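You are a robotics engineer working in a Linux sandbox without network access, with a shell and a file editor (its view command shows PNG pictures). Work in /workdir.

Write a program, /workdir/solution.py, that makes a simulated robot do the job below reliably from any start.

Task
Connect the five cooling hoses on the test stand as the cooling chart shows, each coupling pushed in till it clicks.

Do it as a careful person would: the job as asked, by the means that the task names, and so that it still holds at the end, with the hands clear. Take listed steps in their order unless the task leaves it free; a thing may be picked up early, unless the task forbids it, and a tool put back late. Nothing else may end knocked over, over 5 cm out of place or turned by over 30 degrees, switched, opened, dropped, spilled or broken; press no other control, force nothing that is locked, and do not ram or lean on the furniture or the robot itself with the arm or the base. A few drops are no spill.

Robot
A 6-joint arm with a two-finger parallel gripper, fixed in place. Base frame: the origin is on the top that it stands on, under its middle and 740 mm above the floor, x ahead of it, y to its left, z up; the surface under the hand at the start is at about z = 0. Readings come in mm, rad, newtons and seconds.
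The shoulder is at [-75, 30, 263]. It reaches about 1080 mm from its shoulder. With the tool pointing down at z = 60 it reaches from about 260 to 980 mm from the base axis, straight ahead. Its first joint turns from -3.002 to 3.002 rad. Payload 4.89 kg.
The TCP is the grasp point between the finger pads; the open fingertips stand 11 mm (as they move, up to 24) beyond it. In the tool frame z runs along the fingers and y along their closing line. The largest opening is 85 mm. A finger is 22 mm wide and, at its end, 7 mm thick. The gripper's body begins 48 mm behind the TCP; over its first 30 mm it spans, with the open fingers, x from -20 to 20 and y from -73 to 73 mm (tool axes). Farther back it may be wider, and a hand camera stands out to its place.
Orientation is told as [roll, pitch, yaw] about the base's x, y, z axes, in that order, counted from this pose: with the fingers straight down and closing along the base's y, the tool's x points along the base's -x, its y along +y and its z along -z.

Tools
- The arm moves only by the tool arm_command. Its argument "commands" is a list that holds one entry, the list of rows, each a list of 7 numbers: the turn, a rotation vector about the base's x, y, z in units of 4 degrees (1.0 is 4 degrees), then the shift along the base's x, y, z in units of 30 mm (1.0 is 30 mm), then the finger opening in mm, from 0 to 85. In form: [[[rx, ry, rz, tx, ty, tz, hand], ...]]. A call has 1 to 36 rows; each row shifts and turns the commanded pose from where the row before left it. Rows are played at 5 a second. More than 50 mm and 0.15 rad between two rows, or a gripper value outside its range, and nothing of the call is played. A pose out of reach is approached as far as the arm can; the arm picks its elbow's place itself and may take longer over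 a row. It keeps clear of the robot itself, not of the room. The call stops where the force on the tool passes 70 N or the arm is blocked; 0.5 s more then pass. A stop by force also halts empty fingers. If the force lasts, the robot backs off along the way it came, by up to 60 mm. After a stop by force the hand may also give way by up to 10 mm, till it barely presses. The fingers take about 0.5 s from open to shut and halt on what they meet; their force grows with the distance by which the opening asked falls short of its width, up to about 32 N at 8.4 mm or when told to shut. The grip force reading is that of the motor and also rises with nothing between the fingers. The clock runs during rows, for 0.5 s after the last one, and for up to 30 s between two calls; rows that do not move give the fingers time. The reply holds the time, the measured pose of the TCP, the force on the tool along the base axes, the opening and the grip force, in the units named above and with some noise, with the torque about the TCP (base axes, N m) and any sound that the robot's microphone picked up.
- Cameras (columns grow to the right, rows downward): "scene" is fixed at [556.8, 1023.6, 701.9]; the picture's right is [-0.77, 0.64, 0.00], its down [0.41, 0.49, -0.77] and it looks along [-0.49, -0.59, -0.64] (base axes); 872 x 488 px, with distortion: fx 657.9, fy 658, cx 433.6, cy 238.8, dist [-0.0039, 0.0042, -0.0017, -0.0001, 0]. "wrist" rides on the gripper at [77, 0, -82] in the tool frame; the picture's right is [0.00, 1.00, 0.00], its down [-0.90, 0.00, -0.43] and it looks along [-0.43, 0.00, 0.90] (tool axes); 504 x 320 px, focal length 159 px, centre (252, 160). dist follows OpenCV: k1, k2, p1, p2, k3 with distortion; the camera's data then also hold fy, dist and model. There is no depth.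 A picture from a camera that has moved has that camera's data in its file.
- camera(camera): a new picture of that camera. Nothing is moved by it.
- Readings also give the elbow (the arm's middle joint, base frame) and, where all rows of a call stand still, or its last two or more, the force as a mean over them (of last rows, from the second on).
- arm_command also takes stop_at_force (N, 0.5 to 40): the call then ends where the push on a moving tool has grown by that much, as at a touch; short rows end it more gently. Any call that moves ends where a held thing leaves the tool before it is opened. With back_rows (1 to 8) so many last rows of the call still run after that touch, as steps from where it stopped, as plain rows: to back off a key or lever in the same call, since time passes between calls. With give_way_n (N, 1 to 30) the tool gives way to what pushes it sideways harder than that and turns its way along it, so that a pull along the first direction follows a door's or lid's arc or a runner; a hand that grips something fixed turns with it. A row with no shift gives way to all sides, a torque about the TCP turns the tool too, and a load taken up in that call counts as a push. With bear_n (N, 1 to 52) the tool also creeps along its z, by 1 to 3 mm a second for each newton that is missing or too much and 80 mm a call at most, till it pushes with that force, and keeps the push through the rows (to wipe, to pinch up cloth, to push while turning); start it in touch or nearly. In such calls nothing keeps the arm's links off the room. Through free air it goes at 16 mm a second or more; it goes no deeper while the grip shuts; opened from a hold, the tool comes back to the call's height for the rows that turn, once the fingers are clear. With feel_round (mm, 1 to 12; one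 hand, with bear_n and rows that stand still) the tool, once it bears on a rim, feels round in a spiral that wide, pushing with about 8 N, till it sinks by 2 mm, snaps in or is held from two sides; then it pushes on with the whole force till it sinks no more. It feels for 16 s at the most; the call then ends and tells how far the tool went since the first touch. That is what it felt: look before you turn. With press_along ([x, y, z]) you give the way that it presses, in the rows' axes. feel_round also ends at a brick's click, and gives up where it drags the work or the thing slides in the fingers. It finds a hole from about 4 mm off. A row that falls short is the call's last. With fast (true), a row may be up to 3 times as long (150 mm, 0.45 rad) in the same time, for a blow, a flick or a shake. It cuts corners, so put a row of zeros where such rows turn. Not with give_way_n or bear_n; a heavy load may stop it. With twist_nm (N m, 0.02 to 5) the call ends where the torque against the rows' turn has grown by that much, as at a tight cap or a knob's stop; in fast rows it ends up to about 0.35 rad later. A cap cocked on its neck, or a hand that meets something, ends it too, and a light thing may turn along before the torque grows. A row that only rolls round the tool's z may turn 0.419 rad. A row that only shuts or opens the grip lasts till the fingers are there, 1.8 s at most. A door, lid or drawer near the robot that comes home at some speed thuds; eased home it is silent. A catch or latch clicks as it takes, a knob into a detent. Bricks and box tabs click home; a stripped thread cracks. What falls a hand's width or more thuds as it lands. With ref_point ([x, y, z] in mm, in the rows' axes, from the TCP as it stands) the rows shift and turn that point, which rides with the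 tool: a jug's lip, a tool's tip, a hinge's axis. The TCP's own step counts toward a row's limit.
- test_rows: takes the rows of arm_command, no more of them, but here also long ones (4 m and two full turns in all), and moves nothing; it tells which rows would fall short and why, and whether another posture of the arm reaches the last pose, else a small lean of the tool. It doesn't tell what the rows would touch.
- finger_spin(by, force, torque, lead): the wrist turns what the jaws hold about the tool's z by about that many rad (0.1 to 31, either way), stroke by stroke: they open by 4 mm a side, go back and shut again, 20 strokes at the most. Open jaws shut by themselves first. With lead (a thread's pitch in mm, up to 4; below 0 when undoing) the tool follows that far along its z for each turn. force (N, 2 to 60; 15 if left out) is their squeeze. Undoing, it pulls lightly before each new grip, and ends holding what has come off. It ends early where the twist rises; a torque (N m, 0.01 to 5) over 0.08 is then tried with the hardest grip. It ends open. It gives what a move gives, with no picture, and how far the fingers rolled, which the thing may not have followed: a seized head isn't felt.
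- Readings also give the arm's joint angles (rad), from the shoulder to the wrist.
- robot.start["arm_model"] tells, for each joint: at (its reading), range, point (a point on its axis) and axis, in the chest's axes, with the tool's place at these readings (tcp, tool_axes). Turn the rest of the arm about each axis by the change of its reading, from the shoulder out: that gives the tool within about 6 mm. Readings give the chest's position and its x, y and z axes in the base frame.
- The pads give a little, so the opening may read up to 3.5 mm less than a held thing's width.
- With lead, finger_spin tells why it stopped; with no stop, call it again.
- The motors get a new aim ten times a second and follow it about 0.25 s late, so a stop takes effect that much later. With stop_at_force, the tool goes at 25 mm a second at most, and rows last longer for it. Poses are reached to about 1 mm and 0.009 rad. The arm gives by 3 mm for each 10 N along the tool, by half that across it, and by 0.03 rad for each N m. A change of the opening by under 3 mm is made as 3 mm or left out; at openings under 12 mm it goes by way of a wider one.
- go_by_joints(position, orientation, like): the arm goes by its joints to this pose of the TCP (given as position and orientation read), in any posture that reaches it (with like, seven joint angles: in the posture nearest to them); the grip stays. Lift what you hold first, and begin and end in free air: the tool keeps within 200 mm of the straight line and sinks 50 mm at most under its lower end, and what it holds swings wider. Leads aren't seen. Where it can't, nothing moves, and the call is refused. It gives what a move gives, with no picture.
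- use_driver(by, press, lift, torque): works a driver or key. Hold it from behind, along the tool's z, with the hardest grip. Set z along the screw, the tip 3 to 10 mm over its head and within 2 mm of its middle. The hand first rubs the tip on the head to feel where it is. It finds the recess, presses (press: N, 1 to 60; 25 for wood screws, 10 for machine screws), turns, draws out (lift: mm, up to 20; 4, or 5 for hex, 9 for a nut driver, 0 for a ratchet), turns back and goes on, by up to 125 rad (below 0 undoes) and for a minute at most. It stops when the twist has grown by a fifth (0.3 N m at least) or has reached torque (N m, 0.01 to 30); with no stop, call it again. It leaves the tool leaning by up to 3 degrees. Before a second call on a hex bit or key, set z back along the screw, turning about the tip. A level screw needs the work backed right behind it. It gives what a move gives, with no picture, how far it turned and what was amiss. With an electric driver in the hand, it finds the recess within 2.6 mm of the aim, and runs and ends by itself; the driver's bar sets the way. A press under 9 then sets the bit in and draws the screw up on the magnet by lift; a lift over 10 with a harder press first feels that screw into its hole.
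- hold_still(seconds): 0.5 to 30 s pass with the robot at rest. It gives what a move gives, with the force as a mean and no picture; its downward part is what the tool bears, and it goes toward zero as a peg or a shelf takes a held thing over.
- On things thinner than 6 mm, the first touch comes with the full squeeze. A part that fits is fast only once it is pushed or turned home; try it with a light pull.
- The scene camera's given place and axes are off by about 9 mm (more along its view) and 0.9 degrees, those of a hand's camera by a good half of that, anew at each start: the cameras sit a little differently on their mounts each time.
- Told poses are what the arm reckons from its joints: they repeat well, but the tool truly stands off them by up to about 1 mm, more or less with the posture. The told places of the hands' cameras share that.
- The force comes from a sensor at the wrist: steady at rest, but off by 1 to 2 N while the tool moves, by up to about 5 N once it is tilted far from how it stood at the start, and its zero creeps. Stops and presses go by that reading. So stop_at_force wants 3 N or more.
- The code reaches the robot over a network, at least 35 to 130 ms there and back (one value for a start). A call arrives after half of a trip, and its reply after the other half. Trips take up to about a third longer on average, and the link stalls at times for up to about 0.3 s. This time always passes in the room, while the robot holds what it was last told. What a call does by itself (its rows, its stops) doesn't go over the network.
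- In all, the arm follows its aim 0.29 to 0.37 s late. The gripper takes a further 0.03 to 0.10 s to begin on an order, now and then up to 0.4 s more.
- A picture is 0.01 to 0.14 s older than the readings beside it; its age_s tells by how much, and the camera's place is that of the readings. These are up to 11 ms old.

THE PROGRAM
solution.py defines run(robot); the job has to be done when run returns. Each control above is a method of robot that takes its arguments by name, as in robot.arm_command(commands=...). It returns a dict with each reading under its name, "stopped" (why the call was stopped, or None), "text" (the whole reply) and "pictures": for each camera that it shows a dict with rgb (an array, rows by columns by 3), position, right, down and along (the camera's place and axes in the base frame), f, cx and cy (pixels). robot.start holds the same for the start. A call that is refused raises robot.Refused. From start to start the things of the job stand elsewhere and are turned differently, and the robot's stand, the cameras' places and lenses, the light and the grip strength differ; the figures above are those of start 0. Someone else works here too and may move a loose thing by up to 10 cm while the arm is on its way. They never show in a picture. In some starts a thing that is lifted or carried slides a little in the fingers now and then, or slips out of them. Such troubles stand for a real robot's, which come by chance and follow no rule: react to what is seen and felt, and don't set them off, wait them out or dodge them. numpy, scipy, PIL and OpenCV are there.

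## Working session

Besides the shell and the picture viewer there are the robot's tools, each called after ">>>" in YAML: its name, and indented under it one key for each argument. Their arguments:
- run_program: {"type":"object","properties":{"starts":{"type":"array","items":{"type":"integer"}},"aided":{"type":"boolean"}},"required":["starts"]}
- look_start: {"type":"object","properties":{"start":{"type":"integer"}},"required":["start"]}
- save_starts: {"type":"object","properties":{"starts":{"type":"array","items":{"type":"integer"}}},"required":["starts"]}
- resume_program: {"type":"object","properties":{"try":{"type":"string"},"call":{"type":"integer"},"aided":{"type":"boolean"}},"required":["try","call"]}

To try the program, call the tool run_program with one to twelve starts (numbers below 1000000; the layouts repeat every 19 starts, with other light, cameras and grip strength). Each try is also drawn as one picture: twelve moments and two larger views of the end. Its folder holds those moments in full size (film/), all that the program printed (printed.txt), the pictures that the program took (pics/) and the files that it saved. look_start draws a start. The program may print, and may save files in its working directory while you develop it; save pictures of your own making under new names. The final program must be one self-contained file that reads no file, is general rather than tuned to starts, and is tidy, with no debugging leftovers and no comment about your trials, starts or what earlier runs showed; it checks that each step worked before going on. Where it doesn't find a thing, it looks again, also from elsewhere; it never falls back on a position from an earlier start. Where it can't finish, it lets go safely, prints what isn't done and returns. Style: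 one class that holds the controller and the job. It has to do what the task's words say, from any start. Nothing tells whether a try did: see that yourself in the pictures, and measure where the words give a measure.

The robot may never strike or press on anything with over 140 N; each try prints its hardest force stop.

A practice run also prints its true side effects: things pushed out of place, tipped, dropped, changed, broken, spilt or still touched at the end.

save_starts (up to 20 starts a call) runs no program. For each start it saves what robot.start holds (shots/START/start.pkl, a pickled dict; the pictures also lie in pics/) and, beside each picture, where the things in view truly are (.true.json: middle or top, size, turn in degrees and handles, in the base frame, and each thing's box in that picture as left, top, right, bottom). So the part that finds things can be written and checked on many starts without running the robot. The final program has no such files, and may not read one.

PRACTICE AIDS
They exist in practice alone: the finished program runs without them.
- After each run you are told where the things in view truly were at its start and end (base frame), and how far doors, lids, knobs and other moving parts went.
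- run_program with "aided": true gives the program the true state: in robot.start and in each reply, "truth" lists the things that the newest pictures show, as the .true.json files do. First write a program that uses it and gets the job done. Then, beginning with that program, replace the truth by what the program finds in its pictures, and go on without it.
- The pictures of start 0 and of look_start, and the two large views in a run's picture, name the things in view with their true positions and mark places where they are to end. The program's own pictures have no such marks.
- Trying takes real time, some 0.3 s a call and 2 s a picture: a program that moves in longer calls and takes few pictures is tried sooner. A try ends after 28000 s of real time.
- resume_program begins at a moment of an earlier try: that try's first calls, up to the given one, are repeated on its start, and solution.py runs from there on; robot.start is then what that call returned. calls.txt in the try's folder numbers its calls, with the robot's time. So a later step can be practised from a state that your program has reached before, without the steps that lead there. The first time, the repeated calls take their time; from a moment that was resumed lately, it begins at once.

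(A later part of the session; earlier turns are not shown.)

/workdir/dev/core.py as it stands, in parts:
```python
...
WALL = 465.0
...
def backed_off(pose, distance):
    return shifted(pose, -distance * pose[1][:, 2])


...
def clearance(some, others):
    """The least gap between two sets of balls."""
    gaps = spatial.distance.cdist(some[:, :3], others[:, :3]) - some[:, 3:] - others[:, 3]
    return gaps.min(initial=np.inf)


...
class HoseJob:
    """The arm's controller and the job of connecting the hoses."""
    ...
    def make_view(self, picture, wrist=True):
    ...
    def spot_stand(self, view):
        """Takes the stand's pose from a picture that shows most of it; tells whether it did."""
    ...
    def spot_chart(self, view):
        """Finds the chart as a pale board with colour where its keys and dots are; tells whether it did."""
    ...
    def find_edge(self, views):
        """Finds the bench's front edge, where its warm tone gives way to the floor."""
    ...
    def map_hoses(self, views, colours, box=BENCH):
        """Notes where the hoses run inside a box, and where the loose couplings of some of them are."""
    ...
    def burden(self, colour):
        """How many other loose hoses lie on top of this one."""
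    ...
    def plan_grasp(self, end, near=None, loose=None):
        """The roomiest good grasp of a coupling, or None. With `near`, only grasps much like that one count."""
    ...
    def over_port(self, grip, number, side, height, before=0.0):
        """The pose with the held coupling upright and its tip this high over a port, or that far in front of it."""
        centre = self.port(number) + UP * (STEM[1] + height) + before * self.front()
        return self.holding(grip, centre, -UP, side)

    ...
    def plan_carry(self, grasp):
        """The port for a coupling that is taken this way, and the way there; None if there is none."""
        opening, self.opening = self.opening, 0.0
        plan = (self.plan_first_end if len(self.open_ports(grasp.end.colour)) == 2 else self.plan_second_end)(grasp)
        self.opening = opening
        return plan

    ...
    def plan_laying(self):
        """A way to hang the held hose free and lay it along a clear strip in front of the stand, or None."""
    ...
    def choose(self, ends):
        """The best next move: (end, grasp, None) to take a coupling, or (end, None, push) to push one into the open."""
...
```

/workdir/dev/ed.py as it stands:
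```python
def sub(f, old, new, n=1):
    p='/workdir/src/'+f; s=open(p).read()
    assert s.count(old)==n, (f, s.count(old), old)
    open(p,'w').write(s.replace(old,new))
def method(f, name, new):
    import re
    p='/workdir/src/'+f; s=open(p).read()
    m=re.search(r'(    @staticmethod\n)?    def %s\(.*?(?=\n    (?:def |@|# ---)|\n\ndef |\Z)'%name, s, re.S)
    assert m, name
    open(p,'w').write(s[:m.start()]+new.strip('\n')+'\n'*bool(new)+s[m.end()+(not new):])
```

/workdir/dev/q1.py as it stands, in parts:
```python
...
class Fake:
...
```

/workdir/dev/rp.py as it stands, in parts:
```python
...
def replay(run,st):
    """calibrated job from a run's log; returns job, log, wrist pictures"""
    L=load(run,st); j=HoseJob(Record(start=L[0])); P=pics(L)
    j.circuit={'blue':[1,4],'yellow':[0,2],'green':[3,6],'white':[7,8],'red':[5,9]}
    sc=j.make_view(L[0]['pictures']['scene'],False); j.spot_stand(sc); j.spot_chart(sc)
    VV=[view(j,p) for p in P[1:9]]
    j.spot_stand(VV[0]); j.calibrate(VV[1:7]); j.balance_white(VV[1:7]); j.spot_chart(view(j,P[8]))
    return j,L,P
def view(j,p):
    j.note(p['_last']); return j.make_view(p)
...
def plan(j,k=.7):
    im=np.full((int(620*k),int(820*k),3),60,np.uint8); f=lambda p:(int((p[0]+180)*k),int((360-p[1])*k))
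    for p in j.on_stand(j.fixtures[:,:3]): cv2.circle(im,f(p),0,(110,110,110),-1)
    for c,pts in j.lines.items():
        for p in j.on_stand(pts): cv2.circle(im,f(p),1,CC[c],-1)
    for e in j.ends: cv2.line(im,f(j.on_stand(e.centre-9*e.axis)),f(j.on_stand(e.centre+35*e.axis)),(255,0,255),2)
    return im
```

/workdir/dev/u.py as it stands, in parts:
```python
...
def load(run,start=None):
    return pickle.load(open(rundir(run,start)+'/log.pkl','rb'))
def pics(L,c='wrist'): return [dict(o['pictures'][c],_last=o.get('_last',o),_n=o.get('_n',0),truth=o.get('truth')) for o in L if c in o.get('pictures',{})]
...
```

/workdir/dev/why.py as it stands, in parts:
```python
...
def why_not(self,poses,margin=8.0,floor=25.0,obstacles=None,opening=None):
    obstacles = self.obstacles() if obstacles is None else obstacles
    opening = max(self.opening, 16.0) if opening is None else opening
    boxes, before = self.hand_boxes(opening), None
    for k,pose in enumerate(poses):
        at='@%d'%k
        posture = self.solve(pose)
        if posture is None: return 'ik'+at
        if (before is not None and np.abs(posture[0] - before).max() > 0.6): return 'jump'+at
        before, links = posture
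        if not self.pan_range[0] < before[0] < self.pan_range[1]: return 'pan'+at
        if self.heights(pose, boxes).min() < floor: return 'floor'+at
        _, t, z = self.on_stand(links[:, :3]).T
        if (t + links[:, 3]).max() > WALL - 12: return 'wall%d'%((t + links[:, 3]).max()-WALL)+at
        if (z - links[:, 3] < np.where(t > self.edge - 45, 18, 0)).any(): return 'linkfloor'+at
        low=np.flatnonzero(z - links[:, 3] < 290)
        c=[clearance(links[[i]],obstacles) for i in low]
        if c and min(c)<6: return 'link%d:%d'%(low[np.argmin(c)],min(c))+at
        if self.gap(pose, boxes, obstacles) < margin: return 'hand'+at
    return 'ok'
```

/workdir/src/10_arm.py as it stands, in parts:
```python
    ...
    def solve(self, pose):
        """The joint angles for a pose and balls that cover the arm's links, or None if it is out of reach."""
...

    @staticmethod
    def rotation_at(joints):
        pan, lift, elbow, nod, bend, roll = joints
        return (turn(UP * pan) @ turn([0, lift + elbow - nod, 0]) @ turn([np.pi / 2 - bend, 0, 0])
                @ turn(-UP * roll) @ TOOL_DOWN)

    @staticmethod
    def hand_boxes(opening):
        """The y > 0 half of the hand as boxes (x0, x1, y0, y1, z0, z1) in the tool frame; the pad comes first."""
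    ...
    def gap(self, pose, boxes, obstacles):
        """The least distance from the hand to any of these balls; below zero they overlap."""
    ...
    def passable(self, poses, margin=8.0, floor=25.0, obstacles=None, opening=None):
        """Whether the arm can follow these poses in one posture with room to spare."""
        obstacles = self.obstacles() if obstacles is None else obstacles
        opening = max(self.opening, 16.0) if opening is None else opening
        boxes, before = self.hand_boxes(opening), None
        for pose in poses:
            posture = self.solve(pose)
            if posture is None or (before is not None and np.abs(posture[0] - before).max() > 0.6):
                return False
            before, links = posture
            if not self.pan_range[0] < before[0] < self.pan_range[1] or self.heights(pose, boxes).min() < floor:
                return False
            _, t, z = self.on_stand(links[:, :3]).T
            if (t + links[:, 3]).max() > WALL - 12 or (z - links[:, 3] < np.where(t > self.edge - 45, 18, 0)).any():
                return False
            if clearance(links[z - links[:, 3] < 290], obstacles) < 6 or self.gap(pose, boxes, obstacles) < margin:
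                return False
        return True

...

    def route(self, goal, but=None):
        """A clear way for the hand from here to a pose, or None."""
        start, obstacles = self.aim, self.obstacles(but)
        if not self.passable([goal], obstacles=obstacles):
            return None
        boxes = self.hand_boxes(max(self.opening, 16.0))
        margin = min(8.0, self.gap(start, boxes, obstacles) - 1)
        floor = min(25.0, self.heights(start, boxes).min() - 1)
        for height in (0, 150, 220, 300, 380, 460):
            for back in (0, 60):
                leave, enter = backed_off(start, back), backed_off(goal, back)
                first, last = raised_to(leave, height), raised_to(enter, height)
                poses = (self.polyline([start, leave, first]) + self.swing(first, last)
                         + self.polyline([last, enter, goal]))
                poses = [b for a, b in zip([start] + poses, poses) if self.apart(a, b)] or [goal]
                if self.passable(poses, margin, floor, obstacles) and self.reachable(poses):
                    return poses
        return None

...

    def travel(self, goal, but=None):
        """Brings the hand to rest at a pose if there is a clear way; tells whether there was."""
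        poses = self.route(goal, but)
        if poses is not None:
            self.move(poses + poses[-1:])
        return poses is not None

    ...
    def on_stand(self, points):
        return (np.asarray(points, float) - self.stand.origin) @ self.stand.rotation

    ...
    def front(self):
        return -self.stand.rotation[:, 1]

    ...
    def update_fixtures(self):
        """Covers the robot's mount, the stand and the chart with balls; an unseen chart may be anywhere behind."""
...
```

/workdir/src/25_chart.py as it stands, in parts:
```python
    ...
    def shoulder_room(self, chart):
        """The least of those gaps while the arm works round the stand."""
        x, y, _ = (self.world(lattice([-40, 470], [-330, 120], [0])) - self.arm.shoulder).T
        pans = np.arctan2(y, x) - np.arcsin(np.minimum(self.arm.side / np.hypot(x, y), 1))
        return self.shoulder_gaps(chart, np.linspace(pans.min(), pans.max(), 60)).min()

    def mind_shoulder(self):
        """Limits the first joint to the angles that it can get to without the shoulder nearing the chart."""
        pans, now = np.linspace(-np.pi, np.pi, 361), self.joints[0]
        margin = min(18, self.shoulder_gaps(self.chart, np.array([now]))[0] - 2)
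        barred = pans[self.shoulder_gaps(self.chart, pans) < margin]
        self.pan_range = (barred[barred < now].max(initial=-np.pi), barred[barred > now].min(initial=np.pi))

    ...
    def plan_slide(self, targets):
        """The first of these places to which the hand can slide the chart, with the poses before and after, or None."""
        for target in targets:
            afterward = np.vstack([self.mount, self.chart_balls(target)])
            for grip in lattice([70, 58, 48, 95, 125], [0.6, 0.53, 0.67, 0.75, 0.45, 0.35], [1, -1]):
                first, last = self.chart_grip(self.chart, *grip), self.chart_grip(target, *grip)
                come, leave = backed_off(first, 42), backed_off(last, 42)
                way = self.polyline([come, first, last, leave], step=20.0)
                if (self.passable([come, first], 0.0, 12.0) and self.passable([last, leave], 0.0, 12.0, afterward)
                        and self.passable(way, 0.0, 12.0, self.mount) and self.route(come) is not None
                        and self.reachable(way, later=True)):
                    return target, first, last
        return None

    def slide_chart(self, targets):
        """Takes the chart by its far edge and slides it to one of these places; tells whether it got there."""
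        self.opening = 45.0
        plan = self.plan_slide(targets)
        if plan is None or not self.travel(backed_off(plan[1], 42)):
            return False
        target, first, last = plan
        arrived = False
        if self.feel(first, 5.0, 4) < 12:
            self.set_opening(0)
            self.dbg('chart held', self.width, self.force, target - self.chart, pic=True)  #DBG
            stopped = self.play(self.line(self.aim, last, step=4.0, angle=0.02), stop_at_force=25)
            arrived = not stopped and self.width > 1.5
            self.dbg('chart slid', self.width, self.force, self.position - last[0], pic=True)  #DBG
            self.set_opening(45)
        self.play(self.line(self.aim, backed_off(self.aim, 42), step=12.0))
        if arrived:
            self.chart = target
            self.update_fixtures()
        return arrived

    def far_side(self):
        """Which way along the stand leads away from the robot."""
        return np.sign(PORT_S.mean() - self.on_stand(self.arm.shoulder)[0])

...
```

```bash
cd /workdir; export PYTHONPATH=dev:$PYTHONPATH; python3 - <<'E'
from ed import *
sub('10_arm.py','''            if clearance(links[z - links[:, 3] < 290], obstacles) < 6 or self.gap(pose, boxes, obstacles) < margin:
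                return False
''','''            if clearance(links[z - links[:, 3] < 290], obstacles) < min(margin + 2, 6):
                return False
            if self.gap(pose, boxes, obstacles) < margin:
                return False
''')
sub('10_arm.py','(t + links[:, 3]).max() > WALL - 12 or','(t + links[:, 3]).max() > WALL - 8 or')
sub('10_arm.py','''    def route(self, goal, but=None):
        """A clear way for the hand from here to a pose, or None."""
        start, obstacles = self.aim, self.obstacles(but)
        if not self.passable([goal], obstacles=obstacles):
            return None
        boxes = self.hand_boxes(max(self.opening, 16.0))
        margin = min(8.0, self.gap(start, boxes, obstacles) - 1)
''','''    def route(self, goal, but=None, margin=8.0):
        """A clear way for the hand from here to a pose, or None."""
        start, obstacles = self.aim, self.obstacles(but)
        if not self.passable([goal], margin, obstacles=obstacles):
            return None
        boxes = self.hand_boxes(max(self.opening, 16.0))
        links = self.solve(start)
        margin = min(margin, self.gap(start, boxes, obstacles) - 1, clearance(links[1], obstacles) - 3 if links else 0)
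''')
sub('10_arm.py','''    def travel(self, goal, but=None):''','''    def travel(self, goal, but=None, margin=8.0):''')
sub('10_arm.py','''        poses = self.route(goal, but)
''','''        poses = self.route(goal, but, margin)
''')
sub('25_chart.py','self.route(come) is not None','self.route(come, margin=0.0) is not None')
sub('25_chart.py','self.travel(backed_off(plan[1], 42))','self.travel(backed_off(plan[1], 42), margin=0.0)')
sub('25_chart.py','[0.6, 0.53, 0.67, 0.75, 0.45, 0.35]','[0.56, 0.6, 0.52, 0.64, 0.48, 0.7, 0.42]')
sub('25_chart.py','[70, 58, 48, 95, 125]','[62, 54, 75, 95, 125]')
E
./build.sh; sed -i 's/min(c)<6/min(c)<min(margin+2,6)/; s/WALL - 12/WALL - 8/' dev/why.py
cat > dev/q3.py <<'E'
from q1 import *
from rp import view
from why import why_not
rng=np.random.default_rng(0)
for s,true in ((13,(402,5,.22)),(17,(423.3,17.8,.01))):
    L=load(11,s); j=HoseJob(Fake(L[0])); sc=j.make_view(L[0]['pictures']['scene'],False); j.spot_stand(sc); j.spot_chart(sc)
    P=pics(L); v=view(j,P[1]); j.aim=(j.position,j.rotation)
    for k in range(5):
        j.chart=np.array(true)+rng.normal(size=3)*(6,5,.012); j.update_fixtures(); j.mind_shoulder()
        skew, away = j.chart[2] - j.stand.yaw, j.far_side() * j.stand.rotation[:2, 0]
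        targets = [j.chart + (*(distance * away), -share * skew) for distance in range(20, 150, 10) for share in (0, 1, 1.4)]
        j.opening=45.
        t=time.time(); p=j.plan_slide([p for p in targets if j.shoulder_room(p)>14][:9]); print(s,j.chart,round(time.time()-t),p and (p[0]-j.chart,p[1][0],p[1][1][:,2],j.solve(p[1])[0],j.solve(backed_off(p[2],42))[0][:2]),flush=True)
E
python3 dev/q3.py
```

```text
13 [402.75   4.34   0.23] 0 (array([30.  ,  0.26, -0.31]), array([596.05,  82.73,  56.69]), array([-0.79, -0.44, -0.43]), array([0.07, 1.06, 1.12, 1.09, 1.96, 0.39]), array([-0.07,  1.27]))
13 [402.63   2.32   0.22] 0 (array([30.  ,  0.26, -0.3 ]), array([596.19,  80.06,  56.69]), array([-0.77, -0.45, -0.46]), array([0.07, 1.03, 1.16, 1.14, 1.97, 0.38]), array([-0.07,  1.23]))
13 [409.82   9.74   0.21] 0 (array([20.  ,  0.17, -0.28]), array([604.36,  84.99,  56.69]), array([-0.77, -0.44, -0.46]), array([0.08, 1.05, 1.11, 1.11, 1.96, 0.39]), array([-0.06,  1.22]))
13 [394.41   1.88   0.22] 0 (array([40.  ,  0.35, -0.3 ]), array([588.26,  78.88,  56.69]), array([-0.77, -0.44, -0.46]), array([0.07, 1.01, 1.19, 1.16, 1.97, 0.38]), array([-0.07,  1.24]))
13 [388.05   3.91   0.21] 0 (array([40.  ,  0.35, -0.27]), array([583.07,  77.9 ,  56.69]), array([-0.78, -0.43, -0.46]), array([0.07, 1.  , 1.21, 1.17, 1.96, 0.38]), array([-0.06,  1.22]))
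17 [418.91  15.08   0.01] 0 (array([20.  , -0.17, -0.01]), array([624.7 ,  49.09,  56.69]), array([-0.85, -0.27, -0.46]), array([-0.03,  1.11,  1.  ,  1.03,  1.87,  0.44]), array([-0.02,  1.25]))
17 [425.77  23.01   0.01] 1 (array([20.  , -0.17,  0.  ]), array([631.49,  57.49,  56.69]), array([-0.76, -0.33, -0.56]), array([ 0.  ,  1.03,  1.1 ,  1.19,  1.9 , -2.73]), array([0.02, 1.14]))
17 [431.5   14.47   0.01] 62 None
17 [428.72  18.27   0.  ] 1 (array([20.  , -0.17,  0.  ]), array([634.69,  51.22,  56.69]), array([-0.76, -0.32, -0.56]), array([-0.01,  1.04,  1.09,  1.19,  1.9 , -2.73]), array([0.01, 1.15]))
17 [417.77  15.51   0.01] 1 (array([20.  , -0.17, -0.03]), array([623.34,  50.85,  56.69]), array([-0.76, -0.33, -0.56]), array([-0.  ,  1.01,  1.14,  1.22,  1.91, -2.74]), array([-0.  ,  1.12]))
```

```bash
cd /workdir; export PYTHONPATH=dev:$PYTHONPATH; python3 - <<'E'
from ed import *
sub('10_arm.py','''            if clearance(links[z - links[:, 3] < 290], obstacles) < min(margin + 2, 6):
                return False
            if self.gap(pose, boxes, obstacles) < margin:
                return False
''','''            if self.arm_gap(links, obstacles) < min(margin + 2, 6) or self.gap(pose, boxes, obstacles) < margin:
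                return False
''')
sub('10_arm.py','''    @staticmethod
    def heights(''','''    @staticmethod
    def arm_gap(links, obstacles):
        """The least distance from the obstacles to those of the arm's links that are as low as the chart's top."""
        return clearance(links[links[:, 2] - links[:, 3] < 290], obstacles)

    @staticmethod
    def heights(''')
sub('10_arm.py','''        links = self.solve(start)
        margin = min(margin, self.gap(start, boxes, obstacles) - 1, clearance(links[1], obstacles) - 3 if links else 0)
''','''        posture = self.solve(start)
        if posture is not None and self.arm_gap(posture[1], obstacles) < 7:
            margin = 0.0
        margin = min(margin, self.gap(start, boxes, obstacles) - 1)
''')
E
./build.sh; cat > dev/r14.py <<'E'
from rp import *
from q1 import Fake
from why import why_not
HoseJob.dbg=lambda self,*a,**k: print(*a)
j,L,P=replay(11,14); j.robot=Fake(L[0])
j.plugged={k:'green' for k in (3,6)}
for a,b in ((220,289),):
    V=[view(j,p) for p in P if a<=p['_n']<=b][1:]; j.aim=(j.position,j.rotation)
    j.find_edge(V); ends=j.map_hoses(V,['blue','yellow','white','red'])
    for e in ends:
        g=j.plan_grasp(e); print(e.colour,j.on_stand(e.centre).round(),(e.axis@j.stand.rotation).round(2),round(e.score,2),j.burden(e.colour),g and round(g.cost,1),g and j.plan_carry(g) is not None)
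    t=time.time(); j.choose(ends); print(time.time()-t)
    e=[e for e in ends if e.colour=='blue'][0]; j.held=Record(colour='blue',axis=np.array([-.998,0,.07]),centre=np.array([-3.5,0,18.7])); j.lines['blue']=np.zeros((0,3)); j.ends=[e for e in ends if e.colour!='blue']
    j.aim=j.over_port(j.held,4,j.front(),45,75); j.opening=0.
    t=time.time(); p=j.plan_laying(); print(time.time()-t,p and (len(p),j.on_stand(p[-1][0]),p[-1][1][:,0]@j.stand.rotation))
E
python3 dev/r14.py
```

```text
white [ 341. -135.    8.] [ 0.96 -0.27 -0.06] 0.64 0 3.7 True
blue [ 367. -108.    9.] [0.97 0.2  0.17] 0.6 0 11.8 True
yellow [ 261. -157.    8.] [ 0.99 -0.11 -0.02] 0.6 0 0.9 True
yellow [ -26. -114.    8.] [-0.99  0.17 -0.03] 0.59 0 0.9 True
white [ 79. -86.   9.] [-0.99  0.1  -0.11] 0.53 0 7.5 True
red [385. -93.   8.] [ 1.   -0.03 -0.02] 0.52 1 23.5 True
red [ 48. -74.   9.] [-0.99  0.13 -0.11] 0.51 1 24.2 True
blue [108.  62.  18.] [-0.74  0.5  -0.44] 0.44 0 11.4 True
ends w0.64@341,-134,8 b0.60@366,-107,8 y0.60@261,-157,7 y0.59@-26,-114,7 w0.53@78,-86,9 r0.52@384,-92,7 r0.51@48,-73,9 b0.44@107,62,17 -2.6500634795820464 ('blue', array([ 367., -108.,    9.]), 'push')
83.91396975517273
0.17340707778930664 (74, array([ 395.2 , -171.  ,   46.41]), array([-1.  , -0.  , -0.07]))
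```

>>> run_program:
  starts: [20,22,24,28,30,31,34,21,32,33,36,23]
  aided: true

```text
start 20: the program ran to its end; ended at 713 s after 526 calls; force stops 0; side effects: none; picture: runs/012_start20/film.png
truly, at the start (base frame, mm): blue hose middle [371.0, -128.0, 4.0]; blue coupling middle [188.0, -137.0, 7.0], turned -171.0 degrees; blue coupling middle [553.0, -120.0, 7.0], turned -172.0 degrees; yellow hose middle [430.0, -374.0, 4.0]; yellow coupling middle [273.0, -365.0, 7.0], turned -151.0 degrees; yellow coupling middle [587.0, -384.0, 7.0], turned -151.0 degrees; green hose middle [448.0, -42.0, 4.0]; green coupling middle [266.0, -64.0, 7.0], turned -166.0 degrees; green coupling middle [629.0, -21.0, 7.0], turned -162.0 degrees; white hose middle [519.0, -330.0, 4.0]; white coupling middle [371.0, -328.0, 7.0], turned -171.0 degrees; white coupling middle [666.0, -331.0, 7.0], turned -126.0 degrees; red hose middle [388.0, -297.0, 4.0]; red coupling middle [207.0, -298.0, 7.0], turned 176.0 degrees; red coupling middle [568.0, -272.0, 7.0], turned -163.0 degrees; cooling chart middle [487.0, 142.0, 133.0], turned -6.0 degrees
truly, at the end (base frame, mm): blue hose middle [317.0, -197.0, 148.0]; blue coupling middle [243.0, -201.0, 55.0], turned 82.0 degrees; blue coupling middle [389.0, -201.0, 55.0], turned -93.0 degrees; yellow hose middle [253.0, -199.0, 138.0]; yellow coupling middle [201.0, -201.0, 55.0], turned 89.0 degrees; yellow coupling middle [295.0, -201.0, 55.0], turned -144.0 degrees; green hose middle [410.0, -191.0, 147.0]; green coupling middle [337.0, -201.0, 55.0], turned 93.0 degrees; green coupling middle [483.0, -201.0, 55.0], turned -82.0 degrees; white hose middle [537.0, -203.0, 134.0]; white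 coupling middle [525.0, -201.0, 55.0], turned -178.0 degrees; white coupling middle [578.0, -200.0, 56.0], turned -80.0 degrees; red hose middle [529.0, -196.0, 143.0]; red coupling middle [431.0, -201.0, 55.0], turned 95.0 degrees; red coupling middle [619.0, -201.0, 55.0], turned -85.0 degrees
Setback: the white coupling slipped out of the fingers
All five hoses are connected.

start 22: the program ran to its end; ended at 819 s after 639 calls; force stops 0; side effects: none; picture: runs/012_start22/film.png
truly, at the start (base frame, mm): blue hose middle [359.0, -125.0, 4.0]; blue coupling middle [177.0, -128.0, 7.0], turned -173.0 degrees; blue coupling middle [542.0, -122.0, 7.0], turned -174.0 degrees; yellow hose middle [513.0, -386.0, 4.0]; yellow coupling middle [356.0, -384.0, 7.0], turned -148.0 degrees; yellow coupling middle [671.0, -388.0, 7.0], turned -148.0 degrees; green hose middle [453.0, -82.0, 4.0]; green coupling middle [270.0, -82.0, 7.0], turned -172.0 degrees; green coupling middle [635.0, -82.0, 7.0], turned -169.0 degrees; white hose middle [393.0, -344.0, 4.0]; white coupling middle [246.0, -355.0, 7.0], turned -86.0 degrees; white coupling middle [540.0, -333.0, 7.0], turned -83.0 degrees; red hose middle [496.0, -298.0, 4.0]; red coupling middle [313.0, -302.0, 7.0], turned -172.0 degrees; red coupling middle [678.0, -294.0, 7.0], turned -175.0 degrees; cooling chart middle [497.0, 70.0, 133.0], turned -2.0 degrees
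truly, at the end (base frame, mm): blue hose middle [318.0, -195.0, 148.0]; blue coupling middle [243.0, -201.0, 55.0], turned 69.0 degrees; blue coupling middle [389.0, -200.0, 55.0], turned -93.0 degrees; yellow hose middle [254.0, -198.0, 138.0]; yellow coupling middle [201.0, -201.0, 55.0], turned 82.0 degrees; yellow coupling middle [295.0, -201.0, 55.0], turned -118.0 degrees; green hose middle [411.0, -192.0, 148.0]; green coupling middle [337.0, -201.0, 55.0], turned 62.0 degrees; green coupling middle [483.0, -201.0, 55.0], turned -69.0 degrees; white hose middle [560.0, -199.0, 133.0]; white coupling middle [525.0, -201.0, 55.0], turned 133.0 degrees; white coupling middle [577.0, -201.0, 55.0], turned -117.0 degrees; red hose middle [529.0, -196.0, 142.0]; red coupling middle [431.0, -201.0, 55.0], turned 82.0 degrees; red coupling middle [619.0, -201.0, 55.0], turned -67.0 degrees; cooling chart middle [497.0, 70.0, 133.0], turned -2.0 degrees
Setback: the white coupling did not click into INVERTER OUT
All five hoses are connected.

start 24: the program ran to its end; ended at 700 s after 519 calls; force stops 0; side effects: none; picture: runs/012_start24/film.png
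truly, at the start (base frame, mm): blue hose middle [439.0, -116.0, 4.0]; blue coupling middle [257.0, -115.0, 7.0], turned -174.0 degrees; blue coupling middle [622.0, -117.0, 7.0], turned -175.0 degrees; yellow hose middle [432.0, -364.0, 4.0]; yellow coupling middle [275.0, -364.0, 7.0], turned -148.0 degrees; yellow coupling middle [590.0, -364.0, 7.0], turned -147.0 degrees; green hose middle [396.0, -75.0, 4.0]; green coupling middle [213.0, -72.0, 7.0], turned -173.0 degrees; green coupling middle [578.0, -78.0, 7.0], turned -170.0 degrees; white hose middle [410.0, -331.0, 4.0]; white coupling middle [263.0, -331.0, 7.0], turned -46.0 degrees; white coupling middle [557.0, -331.0, 7.0], turned -52.0 degrees; red hose middle [368.0, -279.0, 4.0]; red coupling middle [186.0, -283.0, 7.0], turned -171.0 degrees; red coupling middle [551.0, -274.0, 7.0], turned -175.0 degrees; cooling chart middle [494.0, 107.0, 133.0], turned 19.0 degrees
truly, at the end (base frame, mm): blue hose middle [317.0, -197.0, 148.0]; blue coupling middle [243.0, -201.0, 55.0], turned 82.0 degrees; blue coupling middle [389.0, -201.0, 55.0], turned -78.0 degrees; yellow hose middle [253.0, -199.0, 138.0]; yellow coupling middle [201.0, -201.0, 55.0], turned 73.0 degrees; yellow coupling middle [295.0, -201.0, 55.0], turned -99.0 degrees; green hose middle [411.0, -193.0, 148.0]; green coupling middle [337.0, -201.0, 55.0], turned 70.0 degrees; green coupling middle [483.0, -201.0, 55.0], turned -78.0 degrees; white hose middle [546.0, -196.0, 134.0]; white coupling middle [525.0, -201.0, 55.0], turned 162.0 degrees; white coupling middle [577.0, -201.0, 55.0], turned -93.0 degrees; red hose middle [528.0, -196.0, 143.0]; red coupling middle [431.0, -201.0, 55.0], turned 74.0 degrees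; red coupling middle [619.0, -201.0, 55.0], turned -54.0 degrees
All five hoses are connected.

start 28: the program ran to its end; ended at 634 s after 490 calls; force stops 0; side effects: none; picture: runs/012_start28/film.png
truly, at the start (base frame, mm): blue hose middle [385.0, -125.0, 4.0]; blue coupling middle [203.0, -130.0, 7.0], turned -172.0 degrees; blue coupling middle [568.0, -119.0, 7.0], turned -173.0 degrees; yellow hose middle [350.0, -370.0, 4.0]; yellow coupling middle [193.0, -368.0, 7.0], turned -171.0 degrees; yellow coupling middle [507.0, -379.0, 7.0], turned 175.0 degrees; green hose middle [449.0, -95.0, 4.0]; green coupling middle [267.0, -96.0, 7.0], turned -172.0 degrees; green coupling middle [632.0, -94.0, 7.0], turned -168.0 degrees; white hose middle [431.0, -356.0, 4.0]; white coupling middle [284.0, -346.0, 7.0], turned 174.0 degrees; white coupling middle [578.0, -368.0, 7.0], turned 176.0 degrees; red hose middle [409.0, -290.0, 4.0]; red coupling middle [227.0, -294.0, 7.0], turned -171.0 degrees; red coupling middle [592.0, -286.0, 7.0], turned -175.0 degrees
truly, at the end (base frame, mm): blue hose middle [316.0, -197.0, 148.0]; blue coupling middle [243.0, -201.0, 55.0], turned 106.0 degrees; blue coupling middle [389.0, -201.0, 55.0], turned -86.0 degrees; yellow hose middle [253.0, -199.0, 138.0]; yellow coupling middle [201.0, -201.0, 55.0], turned 89.0 degrees; yellow coupling middle [295.0, -201.0, 55.0], turned -141.0 degrees; green hose middle [410.0, -192.0, 147.0]; green coupling middle [337.0, -201.0, 55.0], turned 74.0 degrees; green coupling middle [483.0, -201.0, 55.0], turned -83.0 degrees; white hose middle [547.0, -198.0, 135.0]; white coupling middle [525.0, -201.0, 55.0], turned 138.0 degrees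; white coupling middle [577.0, -201.0, 55.0], turned -82.0 degrees; red hose middle [529.0, -195.0, 142.0]; red coupling middle [431.0, -201.0, 55.0], turned 81.0 degrees; red coupling middle [619.0, -201.0, 55.0], turned -73.0 degrees; cooling chart middle [534.0, 79.0, 133.0], turned -11.0 degrees
All five hoses are connected.

start 30: the program ran to its end; ended at 666 s after 496 calls; force stops 0; side effects: none; picture: runs/012_start30/film.png
truly, at the start (base frame, mm): blue hose middle [366.0, -119.0, 4.0]; blue coupling middle [183.0, -118.0, 7.0], turned -174.0 degrees; blue coupling middle [548.0, -119.0, 7.0], turned -175.0 degrees; yellow hose middle [495.0, -367.0, 6.0]; yellow coupling middle [338.0, -356.0, 9.0], turned -63.0 degrees; yellow coupling middle [653.0, -369.0, 7.0], turned 135.0 degrees; green hose middle [517.0, -95.0, 4.0]; green coupling middle [335.0, -75.0, 7.0], turned -178.0 degrees; green coupling middle [698.0, -115.0, 7.0], turned -175.0 degrees; white hose middle [349.0, -366.0, 4.0]; white coupling middle [203.0, -385.0, 7.0], turned -171.0 degrees; white coupling middle [495.0, -343.0, 7.0], turned -59.0 degrees; red hose middle [416.0, -304.0, 4.0]; red coupling middle [236.0, -330.0, 7.0], turned -165.0 degrees; red coupling middle [597.0, -278.0, 7.0], turned -168.0 degrees; cooling chart middle [444.0, 109.0, 133.0], turned -16.0 degrees
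truly, at the end (base frame, mm): blue hose middle [317.0, -197.0, 148.0]; blue coupling middle [243.0, -201.0, 55.0], turned 78.0 degrees; blue coupling middle [389.0, -201.0, 55.0], turned -85.0 degrees; yellow hose middle [248.0, -201.0, 138.0]; yellow coupling middle [201.0, -201.0, 55.0], turned 149.0 degrees; yellow coupling middle [295.0, -201.0, 55.0], turned -81.0 degrees; green hose middle [414.0, -192.0, 147.0]; green coupling middle [337.0, -201.0, 55.0], turned 81.0 degrees; green coupling middle [483.0, -201.0, 55.0], turned -64.0 degrees; white hose middle [547.0, -197.0, 135.0]; white coupling middle [525.0, -201.0, 55.0], turned 139.0 degrees; white coupling middle [577.0, -201.0, 55.0], turned -80.0 degrees; red hose middle [529.0, -194.0, 142.0]; red coupling middle [431.0, -201.0, 55.0], turned 81.0 degrees; red coupling middle [619.0, -201.0, 55.0], turned -70.0 degrees
All five hoses are connected.

start 31: the program ran to its end; ended at 654 s after 509 calls; force stops 0; side effects: none; picture: runs/012_start31/film.png
truly, at the start (base frame, mm): blue hose middle [380.0, -122.0, 4.0]; blue coupling middle [198.0, -120.0, 7.0], turned -175.0 degrees; blue coupling middle [563.0, -125.0, 7.0], turned -175.0 degrees; yellow hose middle [355.0, -352.0, 4.0]; yellow coupling middle [202.0, -315.0, 7.0], turned -161.0 degrees; yellow coupling middle [506.0, -396.0, 7.0], turned -172.0 degrees; green hose middle [371.0, -66.0, 4.0]; green coupling middle [188.0, -68.0, 7.0], turned -172.0 degrees; green coupling middle [553.0, -64.0, 7.0], turned -168.0 degrees; white hose middle [352.0, -340.0, 8.0]; white coupling middle [212.0, -386.0, 8.0], turned 109.0 degrees; white coupling middle [497.0, -316.0, 7.0], turned -83.0 degrees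; red hose middle [492.0, -307.0, 4.0]; red coupling middle [309.0, -301.0, 7.0], turned -177.0 degrees; red coupling middle [674.0, -314.0, 7.0], turned -178.0 degrees
truly, at the end (base frame, mm): blue hose middle [317.0, -196.0, 148.0]; blue coupling middle [243.0, -201.0, 56.0], turned 88.0 degrees; blue coupling middle [389.0, -201.0, 55.0], turned -92.0 degrees; yellow hose middle [254.0, -199.0, 138.0]; yellow coupling middle [201.0, -201.0, 55.0], turned 82.0 degrees; yellow coupling middle [295.0, -201.0, 55.0], turned -131.0 degrees; green hose middle [411.0, -192.0, 148.0]; green coupling middle [337.0, -201.0, 55.0], turned 72.0 degrees; green coupling middle [483.0, -201.0, 55.0], turned -92.0 degrees; white hose middle [547.0, -201.0, 134.0]; white coupling middle [525.0, -201.0, 55.0], turned -164.0 degrees; white coupling middle [577.0, -201.0, 55.0], turned -142.0 degrees; red hose middle [528.0, -197.0, 142.0]; red coupling middle [431.0, -201.0, 55.0], turned 82.0 degrees; red coupling middle [619.0, -201.0, 55.0], turned -73.0 degrees; cooling chart middle [548.0, 77.0, 133.0], turned -6.0 degrees
All five hoses are connected.

start 34: the program ran to its end; ended at 650 s after 486 calls; force stops 0; side effects: none; picture: runs/012_start34/film.png
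truly, at the start (base frame, mm): blue hose middle [448.0, -123.0, 4.0]; blue coupling middle [266.0, -126.0, 7.0], turned -173.0 degrees; blue coupling middle [631.0, -120.0, 7.0], turned -174.0 degrees; yellow hose middle [409.0, -368.0, 4.0]; yellow coupling middle [252.0, -372.0, 7.0], turned -146.0 degrees; yellow coupling middle [567.0, -364.0, 7.0], turned -145.0 degrees; green hose middle [347.0, -101.0, 4.0]; green coupling middle [165.0, -108.0, 7.0], turned -170.0 degrees; green coupling middle [530.0, -94.0, 7.0], turned -166.0 degrees; white hose middle [506.0, -331.0, 4.0]; white coupling middle [359.0, -322.0, 7.0], turned -93.0 degrees; white coupling middle [653.0, -340.0, 7.0], turned -90.0 degrees; red hose middle [346.0, -303.0, 4.0]; red coupling middle [165.0, -329.0, 7.0], turned -164.0 degrees; red coupling middle [527.0, -277.0, 7.0], turned -168.0 degrees
truly, at the end (base frame, mm): blue hose middle [316.0, -193.0, 147.0]; blue coupling middle [243.0, -201.0, 55.0], turned 122.0 degrees; blue coupling middle [389.0, -201.0, 55.0], turned -90.0 degrees; yellow hose middle [254.0, -198.0, 138.0]; yellow coupling middle [201.0, -201.0, 55.0], turned 81.0 degrees; yellow coupling middle [295.0, -201.0, 55.0], turned -136.0 degrees; green hose middle [410.0, -194.0, 147.0]; green coupling middle [337.0, -201.0, 55.0], turned 116.0 degrees; green coupling middle [483.0, -201.0, 55.0], turned -82.0 degrees; white hose middle [559.0, -200.0, 134.0]; white coupling middle [525.0, -201.0, 55.0], turned 82.0 degrees; white coupling middle [577.0, -201.0, 55.0], turned -130.0 degrees; red hose middle [530.0, -196.0, 142.0]; red coupling middle [431.0, -201.0, 55.0], turned 82.0 degrees; red coupling middle [619.0, -201.0, 55.0], turned -97.0 degrees
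All five hoses are connected.

start 21: the program ran to its end; ended at 692 s after 514 calls; force stops 0; side effects: none; picture: runs/012_start21/film.png
truly, at the start (base frame, mm): blue hose middle [501.0, -107.0, 4.0]; blue coupling middle [320.0, -128.0, 7.0], turned -167.0 degrees; blue coupling middle [682.0, -85.0, 7.0], turned -168.0 degrees; yellow hose middle [432.0, -377.0, 4.0]; yellow coupling middle [274.0, -382.0, 7.0], turned -148.0 degrees; yellow coupling middle [589.0, -372.0, 7.0], turned -148.0 degrees; green hose middle [396.0, -69.0, 4.0]; green coupling middle [217.0, -100.0, 7.0], turned -162.0 degrees; green coupling middle [576.0, -38.0, 7.0], turned -159.0 degrees; white hose middle [585.0, -152.0, 37.0]; white coupling middle [661.0, -29.0, 9.0], turned -27.0 degrees; white coupling middle [500.0, -268.0, 38.0], turned 138.0 degrees; red hose middle [344.0, -322.0, 4.0]; red coupling middle [164.0, -347.0, 7.0], turned -179.0 degrees; red coupling middle [523.0, -287.0, 7.0], turned -166.0 degrees; green leaf spring middle [-136.0, -335.0, 44.0], turned 90.0 degrees
truly, at the end (base frame, mm): blue hose middle [317.0, -195.0, 148.0]; blue coupling middle [243.0, -201.0, 55.0], turned 67.0 degrees; blue coupling middle [389.0, -201.0, 55.0], turned -82.0 degrees; yellow hose middle [248.0, -199.0, 138.0]; yellow coupling middle [201.0, -201.0, 55.0], turned 141.0 degrees; yellow coupling middle [295.0, -201.0, 55.0], turned -81.0 degrees; green hose middle [410.0, -193.0, 148.0]; green coupling middle [337.0, -201.0, 56.0], turned 115.0 degrees; green coupling middle [483.0, -201.0, 55.0], turned -82.0 degrees; white hose middle [546.0, -200.0, 135.0]; white coupling middle [578.0, -201.0, 55.0], turned -140.0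 degrees; white coupling middle [525.0, -201.0, 56.0], turned -162.0 degrees; red hose middle [527.0, -197.0, 143.0]; red coupling middle [431.0, -201.0, 55.0], turned 82.0 degrees; red coupling middle [619.0, -201.0, 55.0], turned -89.0 degrees
All five hoses are connected.

start 32: the program ran to its end; ended at 698 s after 514 calls; force stops 0; side effects: none; picture: runs/012_start32/film.png
truly, at the start (base frame, mm): blue hose middle [427.0, -125.0, 4.0]; blue coupling middle [245.0, -130.0, 7.0], turned -172.0 degrees; blue coupling middle [610.0, -120.0, 7.0], turned -173.0 degrees; yellow hose middle [392.0, -379.0, 4.0]; yellow coupling middle [234.0, -387.0, 7.0], turned -145.0 degrees; yellow coupling middle [549.0, -371.0, 7.0], turned -144.0 degrees; green hose middle [427.0, -86.0, 4.0]; green coupling middle [244.0, -90.0, 7.0], turned -171.0 degrees; green coupling middle [609.0, -82.0, 7.0], turned -168.0 degrees; white hose middle [455.0, -335.0, 4.0]; white coupling middle [308.0, -334.0, 7.0], turned -91.0 degrees; white coupling middle [603.0, -337.0, 7.0], turned -88.0 degrees; red hose middle [454.0, -281.0, 4.0]; red coupling middle [272.0, -288.0, 7.0], turned -170.0 degrees; red coupling middle [637.0, -273.0, 7.0], turned -174.0 degrees; cooling chart middle [374.0, 96.0, 133.0], turned 13.0 degrees
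truly, at the end (base frame, mm): blue hose middle [317.0, -197.0, 148.0]; blue coupling middle [243.0, -201.0, 55.0], turned 105.0 degrees; blue coupling middle [389.0, -201.0, 55.0], turned -88.0 degrees; yellow hose middle [254.0, -199.0, 138.0]; yellow coupling middle [201.0, -201.0, 55.0], turned 80.0 degrees; yellow coupling middle [295.0, -201.0, 55.0], turned -129.0 degrees; green hose middle [411.0, -191.0, 147.0]; green coupling middle [337.0, -201.0, 55.0], turned 63.0 degrees; green coupling middle [483.0, -201.0, 55.0], turned -87.0 degrees; white hose middle [560.0, -198.0, 134.0]; white coupling middle [525.0, -201.0, 55.0], turned 81.0 degrees; white coupling middle [577.0, -201.0, 55.0], turned -126.0 degrees; red hose middle [528.0, -194.0, 142.0]; red coupling middle [431.0, -201.0, 55.0], turned 73.0 degrees; red coupling middle [619.0, -201.0, 55.0], turned -51.0 degrees; cooling chart middle [380.0, 110.0, 133.0], turned 9.0 degrees
All five hoses are connected.

start 33: the program crashed; ended at 514 s after 365 calls; force stops 0; side effects: none; picture: runs/012_start33/film.png
truly, at the start (base frame, mm): blue hose middle [389.0, -84.0, 7.0]; blue coupling middle [212.0, -118.0, 7.0], turned -85.0 degrees; blue coupling middle [554.0, -9.0, 7.0], turned 120.0 degrees; yellow hose middle [319.0, -336.0, 4.0]; yellow coupling middle [163.0, -313.0, 7.0], turned -177.0 degrees; yellow coupling middle [475.0, -359.0, 7.0], turned -173.0 degrees; green hose middle [504.0, -112.0, 4.0]; green coupling middle [327.0, -70.0, 7.0], turned 169.0 degrees; green coupling middle [682.0, -153.0, 7.0], turned 170.0 degrees; white hose middle [412.0, -302.0, 5.0]; white coupling middle [266.0, -286.0, 8.0], turned 86.0 degrees; white coupling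 middle [555.0, -339.0, 7.0], turned -107.0 degrees; red hose middle [417.0, -284.0, 4.0]; red coupling middle [235.0, -273.0, 7.0], turned -178.0 degrees; red coupling middle [599.0, -294.0, 7.0], turned 176.0 degrees
truly, at the end (base frame, mm): blue hose middle [313.0, -195.0, 148.0]; blue coupling middle [243.0, -202.0, 55.0], turned 28.0 degrees; blue coupling middle [389.0, -201.0, 55.0], turned -21.0 degrees; yellow hose middle [249.0, -200.0, 138.0]; yellow coupling middle [201.0, -201.0, 55.0], turned 140.0 degrees; yellow coupling middle [295.0, -201.0, 55.0], turned -82.0 degrees; green hose middle [416.0, -199.0, 147.0]; green coupling middle [337.0, -201.0, 55.0], turned 81.0 degrees; green coupling middle [483.0, -201.0, 55.0], turned -92.0 degrees; white hose middle [434.0, -308.0, 5.0]; white coupling middle [288.0, -283.0, 7.0], turned 80.0 degrees; white coupling middle [576.0, -346.0, 7.0], turned -106.0 degrees; red hose middle [536.0, -246.0, 116.0]; red coupling middle [502.0, -332.0, 19.0], turned 154.0 degrees; red coupling middle [619.0, -201.0, 55.0], turned -84.0 degrees
Traceback (most recent call last):
  File "solution.py", line 1800, in run
    _run(spy)
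    ~~~~^^^^^
  File "solution.py", line 1752, in run
    HoseJob(robot).work()
    ~~~~~~~~~~~~~~~~~~~^^
  File "solution.py", line 1738, in work
    if not self.step():
           ~~~~~~~~~^^
  File "solution.py", line 1727, in step
    self.plug_one(self.find_free_end(begun[0]))
                  ~~~~~~~~~~~~~~~~~~^^^^^^^^^^
  File "solution.py", line 1690, in find_free_end
    ends = self.map_hoses(views, [colour], (s - 200, s + 200, BENCH[2], max(t + 100, -20), 0, 200))
  File "solution.py", line 1149, in map_hoses
    hull = self.hull(views, box)
  File "solution.py", line 943, in hull
    agree[chosen], witnesses[chosen] = self.carve(views, points[chosen])
                                       ~~~~~~~~~~^^^^^^^^^^^^^^^^^^^^^^^
  File "solution.py", line 921, in carve
    free, limit = self.sample(view, np.dstack([view.free, view.depth]), points).T
                  ~~~~~~~~~~~^^^^^^^^^^^^^^^^^^^^^^^^^^^^^^^^^^^^^^^^^^^^^^^^^^
  File "solution.py", line 531, in sample
    values = cv2.remap(image, padded, None, cv2.INTER_LINEAR, borderMode=cv2.BORDER_CONSTANT)
cv2.error: OpenCV(4.12.0) /io/opencv/modules/imgproc/src/imgwarp.cpp:1703: error: (-215:Assertion failed) !_map1.empty() in function 'remap'

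start 36: the program ran to its end; ended at 947 s after 585 calls; force stops 0; side effects: none; picture: runs/012_start36/film.png
truly, at the start (base frame, mm): blue hose middle [395.0, -119.0, 4.0]; blue coupling middle [213.0, -122.0, 7.0], turned -173.0 degrees; blue coupling middle [578.0, -116.0, 7.0], turned -174.0 degrees; yellow hose middle [377.0, -376.0, 4.0]; yellow coupling middle [219.0, -370.0, 7.0], turned -150.0 degrees; yellow coupling middle [534.0, -382.0, 7.0], turned -149.0 degrees; green hose middle [393.0, -52.0, 4.0]; green coupling middle [211.0, -37.0, 7.0], turned -177.0 degrees; green coupling middle [575.0, -67.0, 7.0], turned -173.0 degrees; white hose middle [494.0, -359.0, 4.0]; white coupling middle [347.0, -347.0, 7.0], turned -94.0 degrees; white coupling middle [641.0, -372.0, 7.0], turned -92.0 degrees; red hose middle [437.0, -300.0, 4.0]; red coupling middle [256.0, -276.0, 7.0], turned 180.0 degrees; red coupling middle [618.0, -325.0, 7.0], turned 176.0 degrees; cooling chart middle [410.0, 114.0, 133.0], turned 2.0 degrees
truly, at the end (base frame, mm): blue hose middle [317.0, -198.0, 148.0]; blue coupling middle [389.0, -201.0, 55.0], turned -87.0 degrees; yellow hose middle [253.0, -200.0, 138.0]; yellow coupling middle [201.0, -201.0, 55.0], turned 90.0 degrees; yellow coupling middle [295.0, -201.0, 55.0], turned -139.0 degrees; green hose middle [410.0, -192.0, 148.0]; green coupling middle [337.0, -201.0, 55.0], turned 72.0 degrees; green coupling middle [483.0, -201.0, 55.0], turned -75.0 degrees; white hose middle [546.0, -198.0, 135.0]; white coupling middle [525.0, -201.0, 55.0], turned 137.0 degrees; white coupling middle [577.0, -201.0, 55.0], turned -77.0 degrees; red hose middle [526.0, -194.0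, 142.0]; red coupling middle [431.0, -201.0, 55.0], turned 82.0 degrees; red coupling middle [619.0, -201.0, 55.0], turned -82.0 degrees; cooling chart middle [442.0, 114.0, 133.0], turned 0.0 degrees
Setback: did not make out the ports
Setback: the chart did not go back to its place
Setback: the chart did not go back to its place
Setback: the chart did not go back to its place
Setback: the chart did not go back to its place
Setback: the chart did not go back to its place
Setback: the chart did not go back to its place
Setback: the chart did not go back to its place
All five hoses are connected.

start 23: the program ran to its end; ended at 755 s after 537 calls; force stops 0; side effects: none; picture: runs/012_start23/film.png
truly, at the start (base frame, mm): blue hose middle [407.0, -135.0, 4.0]; blue coupling middle [224.0, -138.0, 7.0], turned -173.0 degrees; blue coupling middle [589.0, -133.0, 7.0], turned -174.0 degrees; yellow hose middle [308.0, -357.0, 4.0]; yellow coupling middle [152.0, -342.0, 7.0], turned -153.0 degrees; yellow coupling middle [465.0, -372.0, 7.0], turned -153.0 degrees; green hose middle [481.0, -46.0, 4.0]; green coupling middle [304.0, 1.0, 7.0], turned 172.0 degrees; green coupling middle [657.0, -94.0, 7.0], turned 176.0 degrees; white hose middle [420.0, -335.0, 4.0]; white coupling middle [272.0, -336.0, 7.0], turned -89.0 degrees; white coupling middle [567.0, -334.0, 7.0], turned -87.0 degrees; red hose middle [336.0, -280.0, 4.0]; red coupling middle [154.0, -269.0, 7.0], turned -176.0 degrees; red coupling middle [518.0, -291.0, 7.0], turned -180.0 degrees
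truly, at the end (base frame, mm): blue hose middle [317.0, -195.0, 148.0]; blue coupling middle [243.0, -200.0, 55.0], turned 54.0 degrees; blue coupling middle [389.0, -201.0, 55.0], turned -82.0 degrees; yellow hose middle [248.0, -198.0, 138.0]; yellow coupling middle [201.0, -201.0, 55.0], turned 148.0 degrees; yellow coupling middle [295.0, -201.0, 55.0], turned -82.0 degrees; green hose middle [410.0, -192.0, 148.0]; green coupling middle [337.0, -201.0, 55.0], turned 71.0 degrees; green coupling middle [483.0, -201.0, 55.0], turned -83.0 degrees; white hose middle [547.0, -198.0, 135.0]; white coupling middle [525.0, -201.0, 55.0], turned 139.0 degrees; white coupling middle [577.0, -201.0, 55.0], turned -82.0 degrees; red hose middle [526.0, -194.0, 142.0]; red coupling middle [431.0, -201.0, 55.0], turned 70.0 degrees; red coupling middle [619.0, -201.0, 55.0], turned -72.0 degrees
All five hoses are connected.
```

```bash
cd /workdir; cat > dev/odd.py <<'E'
import sys,glob,re
run=int(sys.argv[1]); sel=sys.argv[2:]
for d in sorted(glob.glob('/workdir/runs/%03d_start*'%run),key=lambda d:int(d.split('start')[1])):
    st=d.split('start')[1]
    if sel and st not in sel: continue
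    try: D=open(d+'/dbg.txt').read().splitlines()
    except FileNotFoundError: print('==',st,'no dbg'); continue
    print('==',st,'layout',int(st)%19,'rims',sum(' rim ' in l for l in D),'pushes',sum(' pushed ' in l for l in D))
    prev=None
    for l in D:
        tag=l.split()[1]; show=tag in ('SETBACK','!!','room','chart','seated','FAULT')
        if tag=='hover':
            m=re.search(r'\[ *(-?[\d.]+) *, *(-?[\d.]+) *, *(-?[\d.]+) *\]\), (\d+)',l); show=bool(m) and (int(m[4])>4 or max(abs(float(m[k])) for k in (1,2,3))>3.2)
        if tag=='in': show='snap' not in l or re.search(r'r-?\d',l)
        if tag=='taken': show=float(l.split()[2])>8 or float(l.split()[6])>14.9
        if tag=='close': show=float(l.split()[4])<0.3 if l.split()[4]!='None' else True
        if show and l[l.index(']'):]!=prev: print('  ',l[:190]); prev=l[l.index(']'):]
E
python3 dev/odd.py 12; tail -8 runs/012_start33/dbg.txt | cut -c1-200
```

```text
== 20 layout 1 rims 1 pushes 0
   [473|650] SETBACK the white coupling slipped out of the fingers 
== 21 layout 2 rims 2 pushes 0
== 22 layout 3 rims 13 pushes 0
   [171|229] hover 13.9 ('err', ([ 1.3, -5.5,  2.5]), 11)
   [465|601] hover 14.3 ('err', ([0.3, 0.3, 0.5]), 14)
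   [514|653] in 1.77 1.9/8 2.8/14 3.9/17 5.5/17 7.0/19 8.7/20 12.4/14 15.6/11 15.7/17 16.4/21 19.3/18 19.4/24 19.4/29 19.5/32 19.5/32 19.5/32 19.5/32 19.6/32r-3 19.7/32r-3 19.7/32r-3 19.6/36r-4
   [522|662] in 7.53 9.7/0 11.7/0 13.8/0 16.0/0 [-0.1 -0.4  0.5]  13.6 
   [527|666] SETBACK the white coupling did not click into INVERTER OUT 
   [529] !! stopped in row 26: the held thing left the tool; the commanded pose is now the measured one
== 23 layout 4 rims 0 pushes 1
== 24 layout 5 rims 3 pushes 0
   [4|7] room [525.4   13.58   0.33] 16.72 
   [382|516] in 5.57 5.2/3 6.3/5 6.4/9 7.1/14 7.8/21 8.2/24 8.4/26 8.7/29 8.9/29 9.1/30 9.1/34 13.5/16r-3 [-1.3  1.1 16.5] heard: snap 14.1 
== 28 layout 9 rims 0 pushes 0
== 30 layout 11 rims 1 pushes 0
== 31 layout 12 rims 6 pushes 0
   [179|244] hover 14.0 ('err', ([ 1.7, -3.7,  1.6]), 6)
== 32 layout 13 rims 1 pushes 0
   [4|6] room [390.86   3.55   0.21] -58.96 
   [11|14] chart held 2.8 [ 1.1 -3.   4.6] [40.    0.35 -0.29] 
   [13|18] chart slid 3.1 [-2.2 -0.5  4.8] [ 0.4  -0.71  0.51] 
   [15|22] room [430.86   3.9   -0.07] 16.65 
   [503|678] chart back [42.58 -4.22 -0.28] 
   [510|689] chart held 3.1 [ 0.6 -3.5  1.9] [-42.58   4.22   0.28] 
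   [511] !! the upper arm leant on something, up to 13 N
   [512|694] chart slid 3.7 [13.3 -5.6  1.3] [ 3.72 -1.12  0.51] 
   [513] !! the upper arm leant on something, up to 12 N
== 33 layout 14 rims 0 pushes 0
   [128|178] in 2.51 3.4/5 4.8/7 7.1/4 7.7/10 8.3/16 9.2/22 9.8/26 9.9/27r3 10.1/27r6 10.2/27r6 12.3/23r4 14.0/23r4 [-2.   1.9 22.8] heard: snap 14.1 
== 34 layout 15 rims 0 pushes 0
== 36 layout 17 rims 0 pushes 0
   [4|6] room [407.5   17.4    0.02] -11.56 
   [11|14] chart held 2.9 [ 0.2 -1.4  2.9] [30.    0.   -0.03] 
   [13|16] chart slid 3.3 [-1.8  2.   2. ] [0.11 1.12 0.01] 
   [15|19] room [437.5   17.4   -0.01] 15.12 
   [16|19] SETBACK did not make out the ports 
   [20|34] room [437.   19.4  -0. ] 14.57 
   [506|669] chart back [33.88 -0.63 -0.02] 
   [507|669] SETBACK the chart did not go back to its place 
   [519|710] chart back [34.38 -0.63 -0.03] 
   [520|710] SETBACK the chart did not go back to its place 
   [532|751] chart back [33.38 -0.13 -0.03] 
   [533|751] SETBACK the chart did not go back to its place 
   [545|793] chart back [34.38 -0.63 -0.03] 
   [546|793] SETBACK the chart did not go back to its place 
   [558|834] chart back [34.38 -1.13 -0.02] 
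   [559|834] SETBACK the chart did not go back to its place 
   [571|875] chart back [34.38  0.37 -0.02] 
   [572|875] SETBACK the chart did not go back to its place 
   [584|917] chart back [34.88  0.87 -0.02] 
   [585|917] SETBACK the chart did not go back to its place 
[301|410] taken 0.89 32 80.0 8.0 14.5 0.0 
[305|417] hover 14.5 ('err', ([-0.3, -1.3,  1.5]), 1)
[313|428] in 6.58 6.3/4 7.8/6 8.3/9 9.2/14 10.5/20 14.3/12 [ 0.5 -0.7 12.2] heard: snap 14.1 
[330|443] ends r0.64@384,-92,7 w0.61@340,-136,8 w0.57@78,-86,9 r0.54@48,-73,9 1.36 ('red', ([385., -93.,   8.]), 'grasp') 
[339|466] close red 0.7 0.68 tilt 89 ('err', ([-0.9,  0.5, -0.3]), 90)
[344|474] taken 2.16 26 86.0 4.5 14.5 0.0 
[350|495] hover 14.5 ('err', ([ 0.7, -0. ,  1.5]), 0)
[359|506] in 2.79 3.5/4 4.7/6 7.1/4 7.7/8 8.5/12 9.4/16 13.5/10 [-1.  -1.3 10.4] heard: snap 14.5 
```

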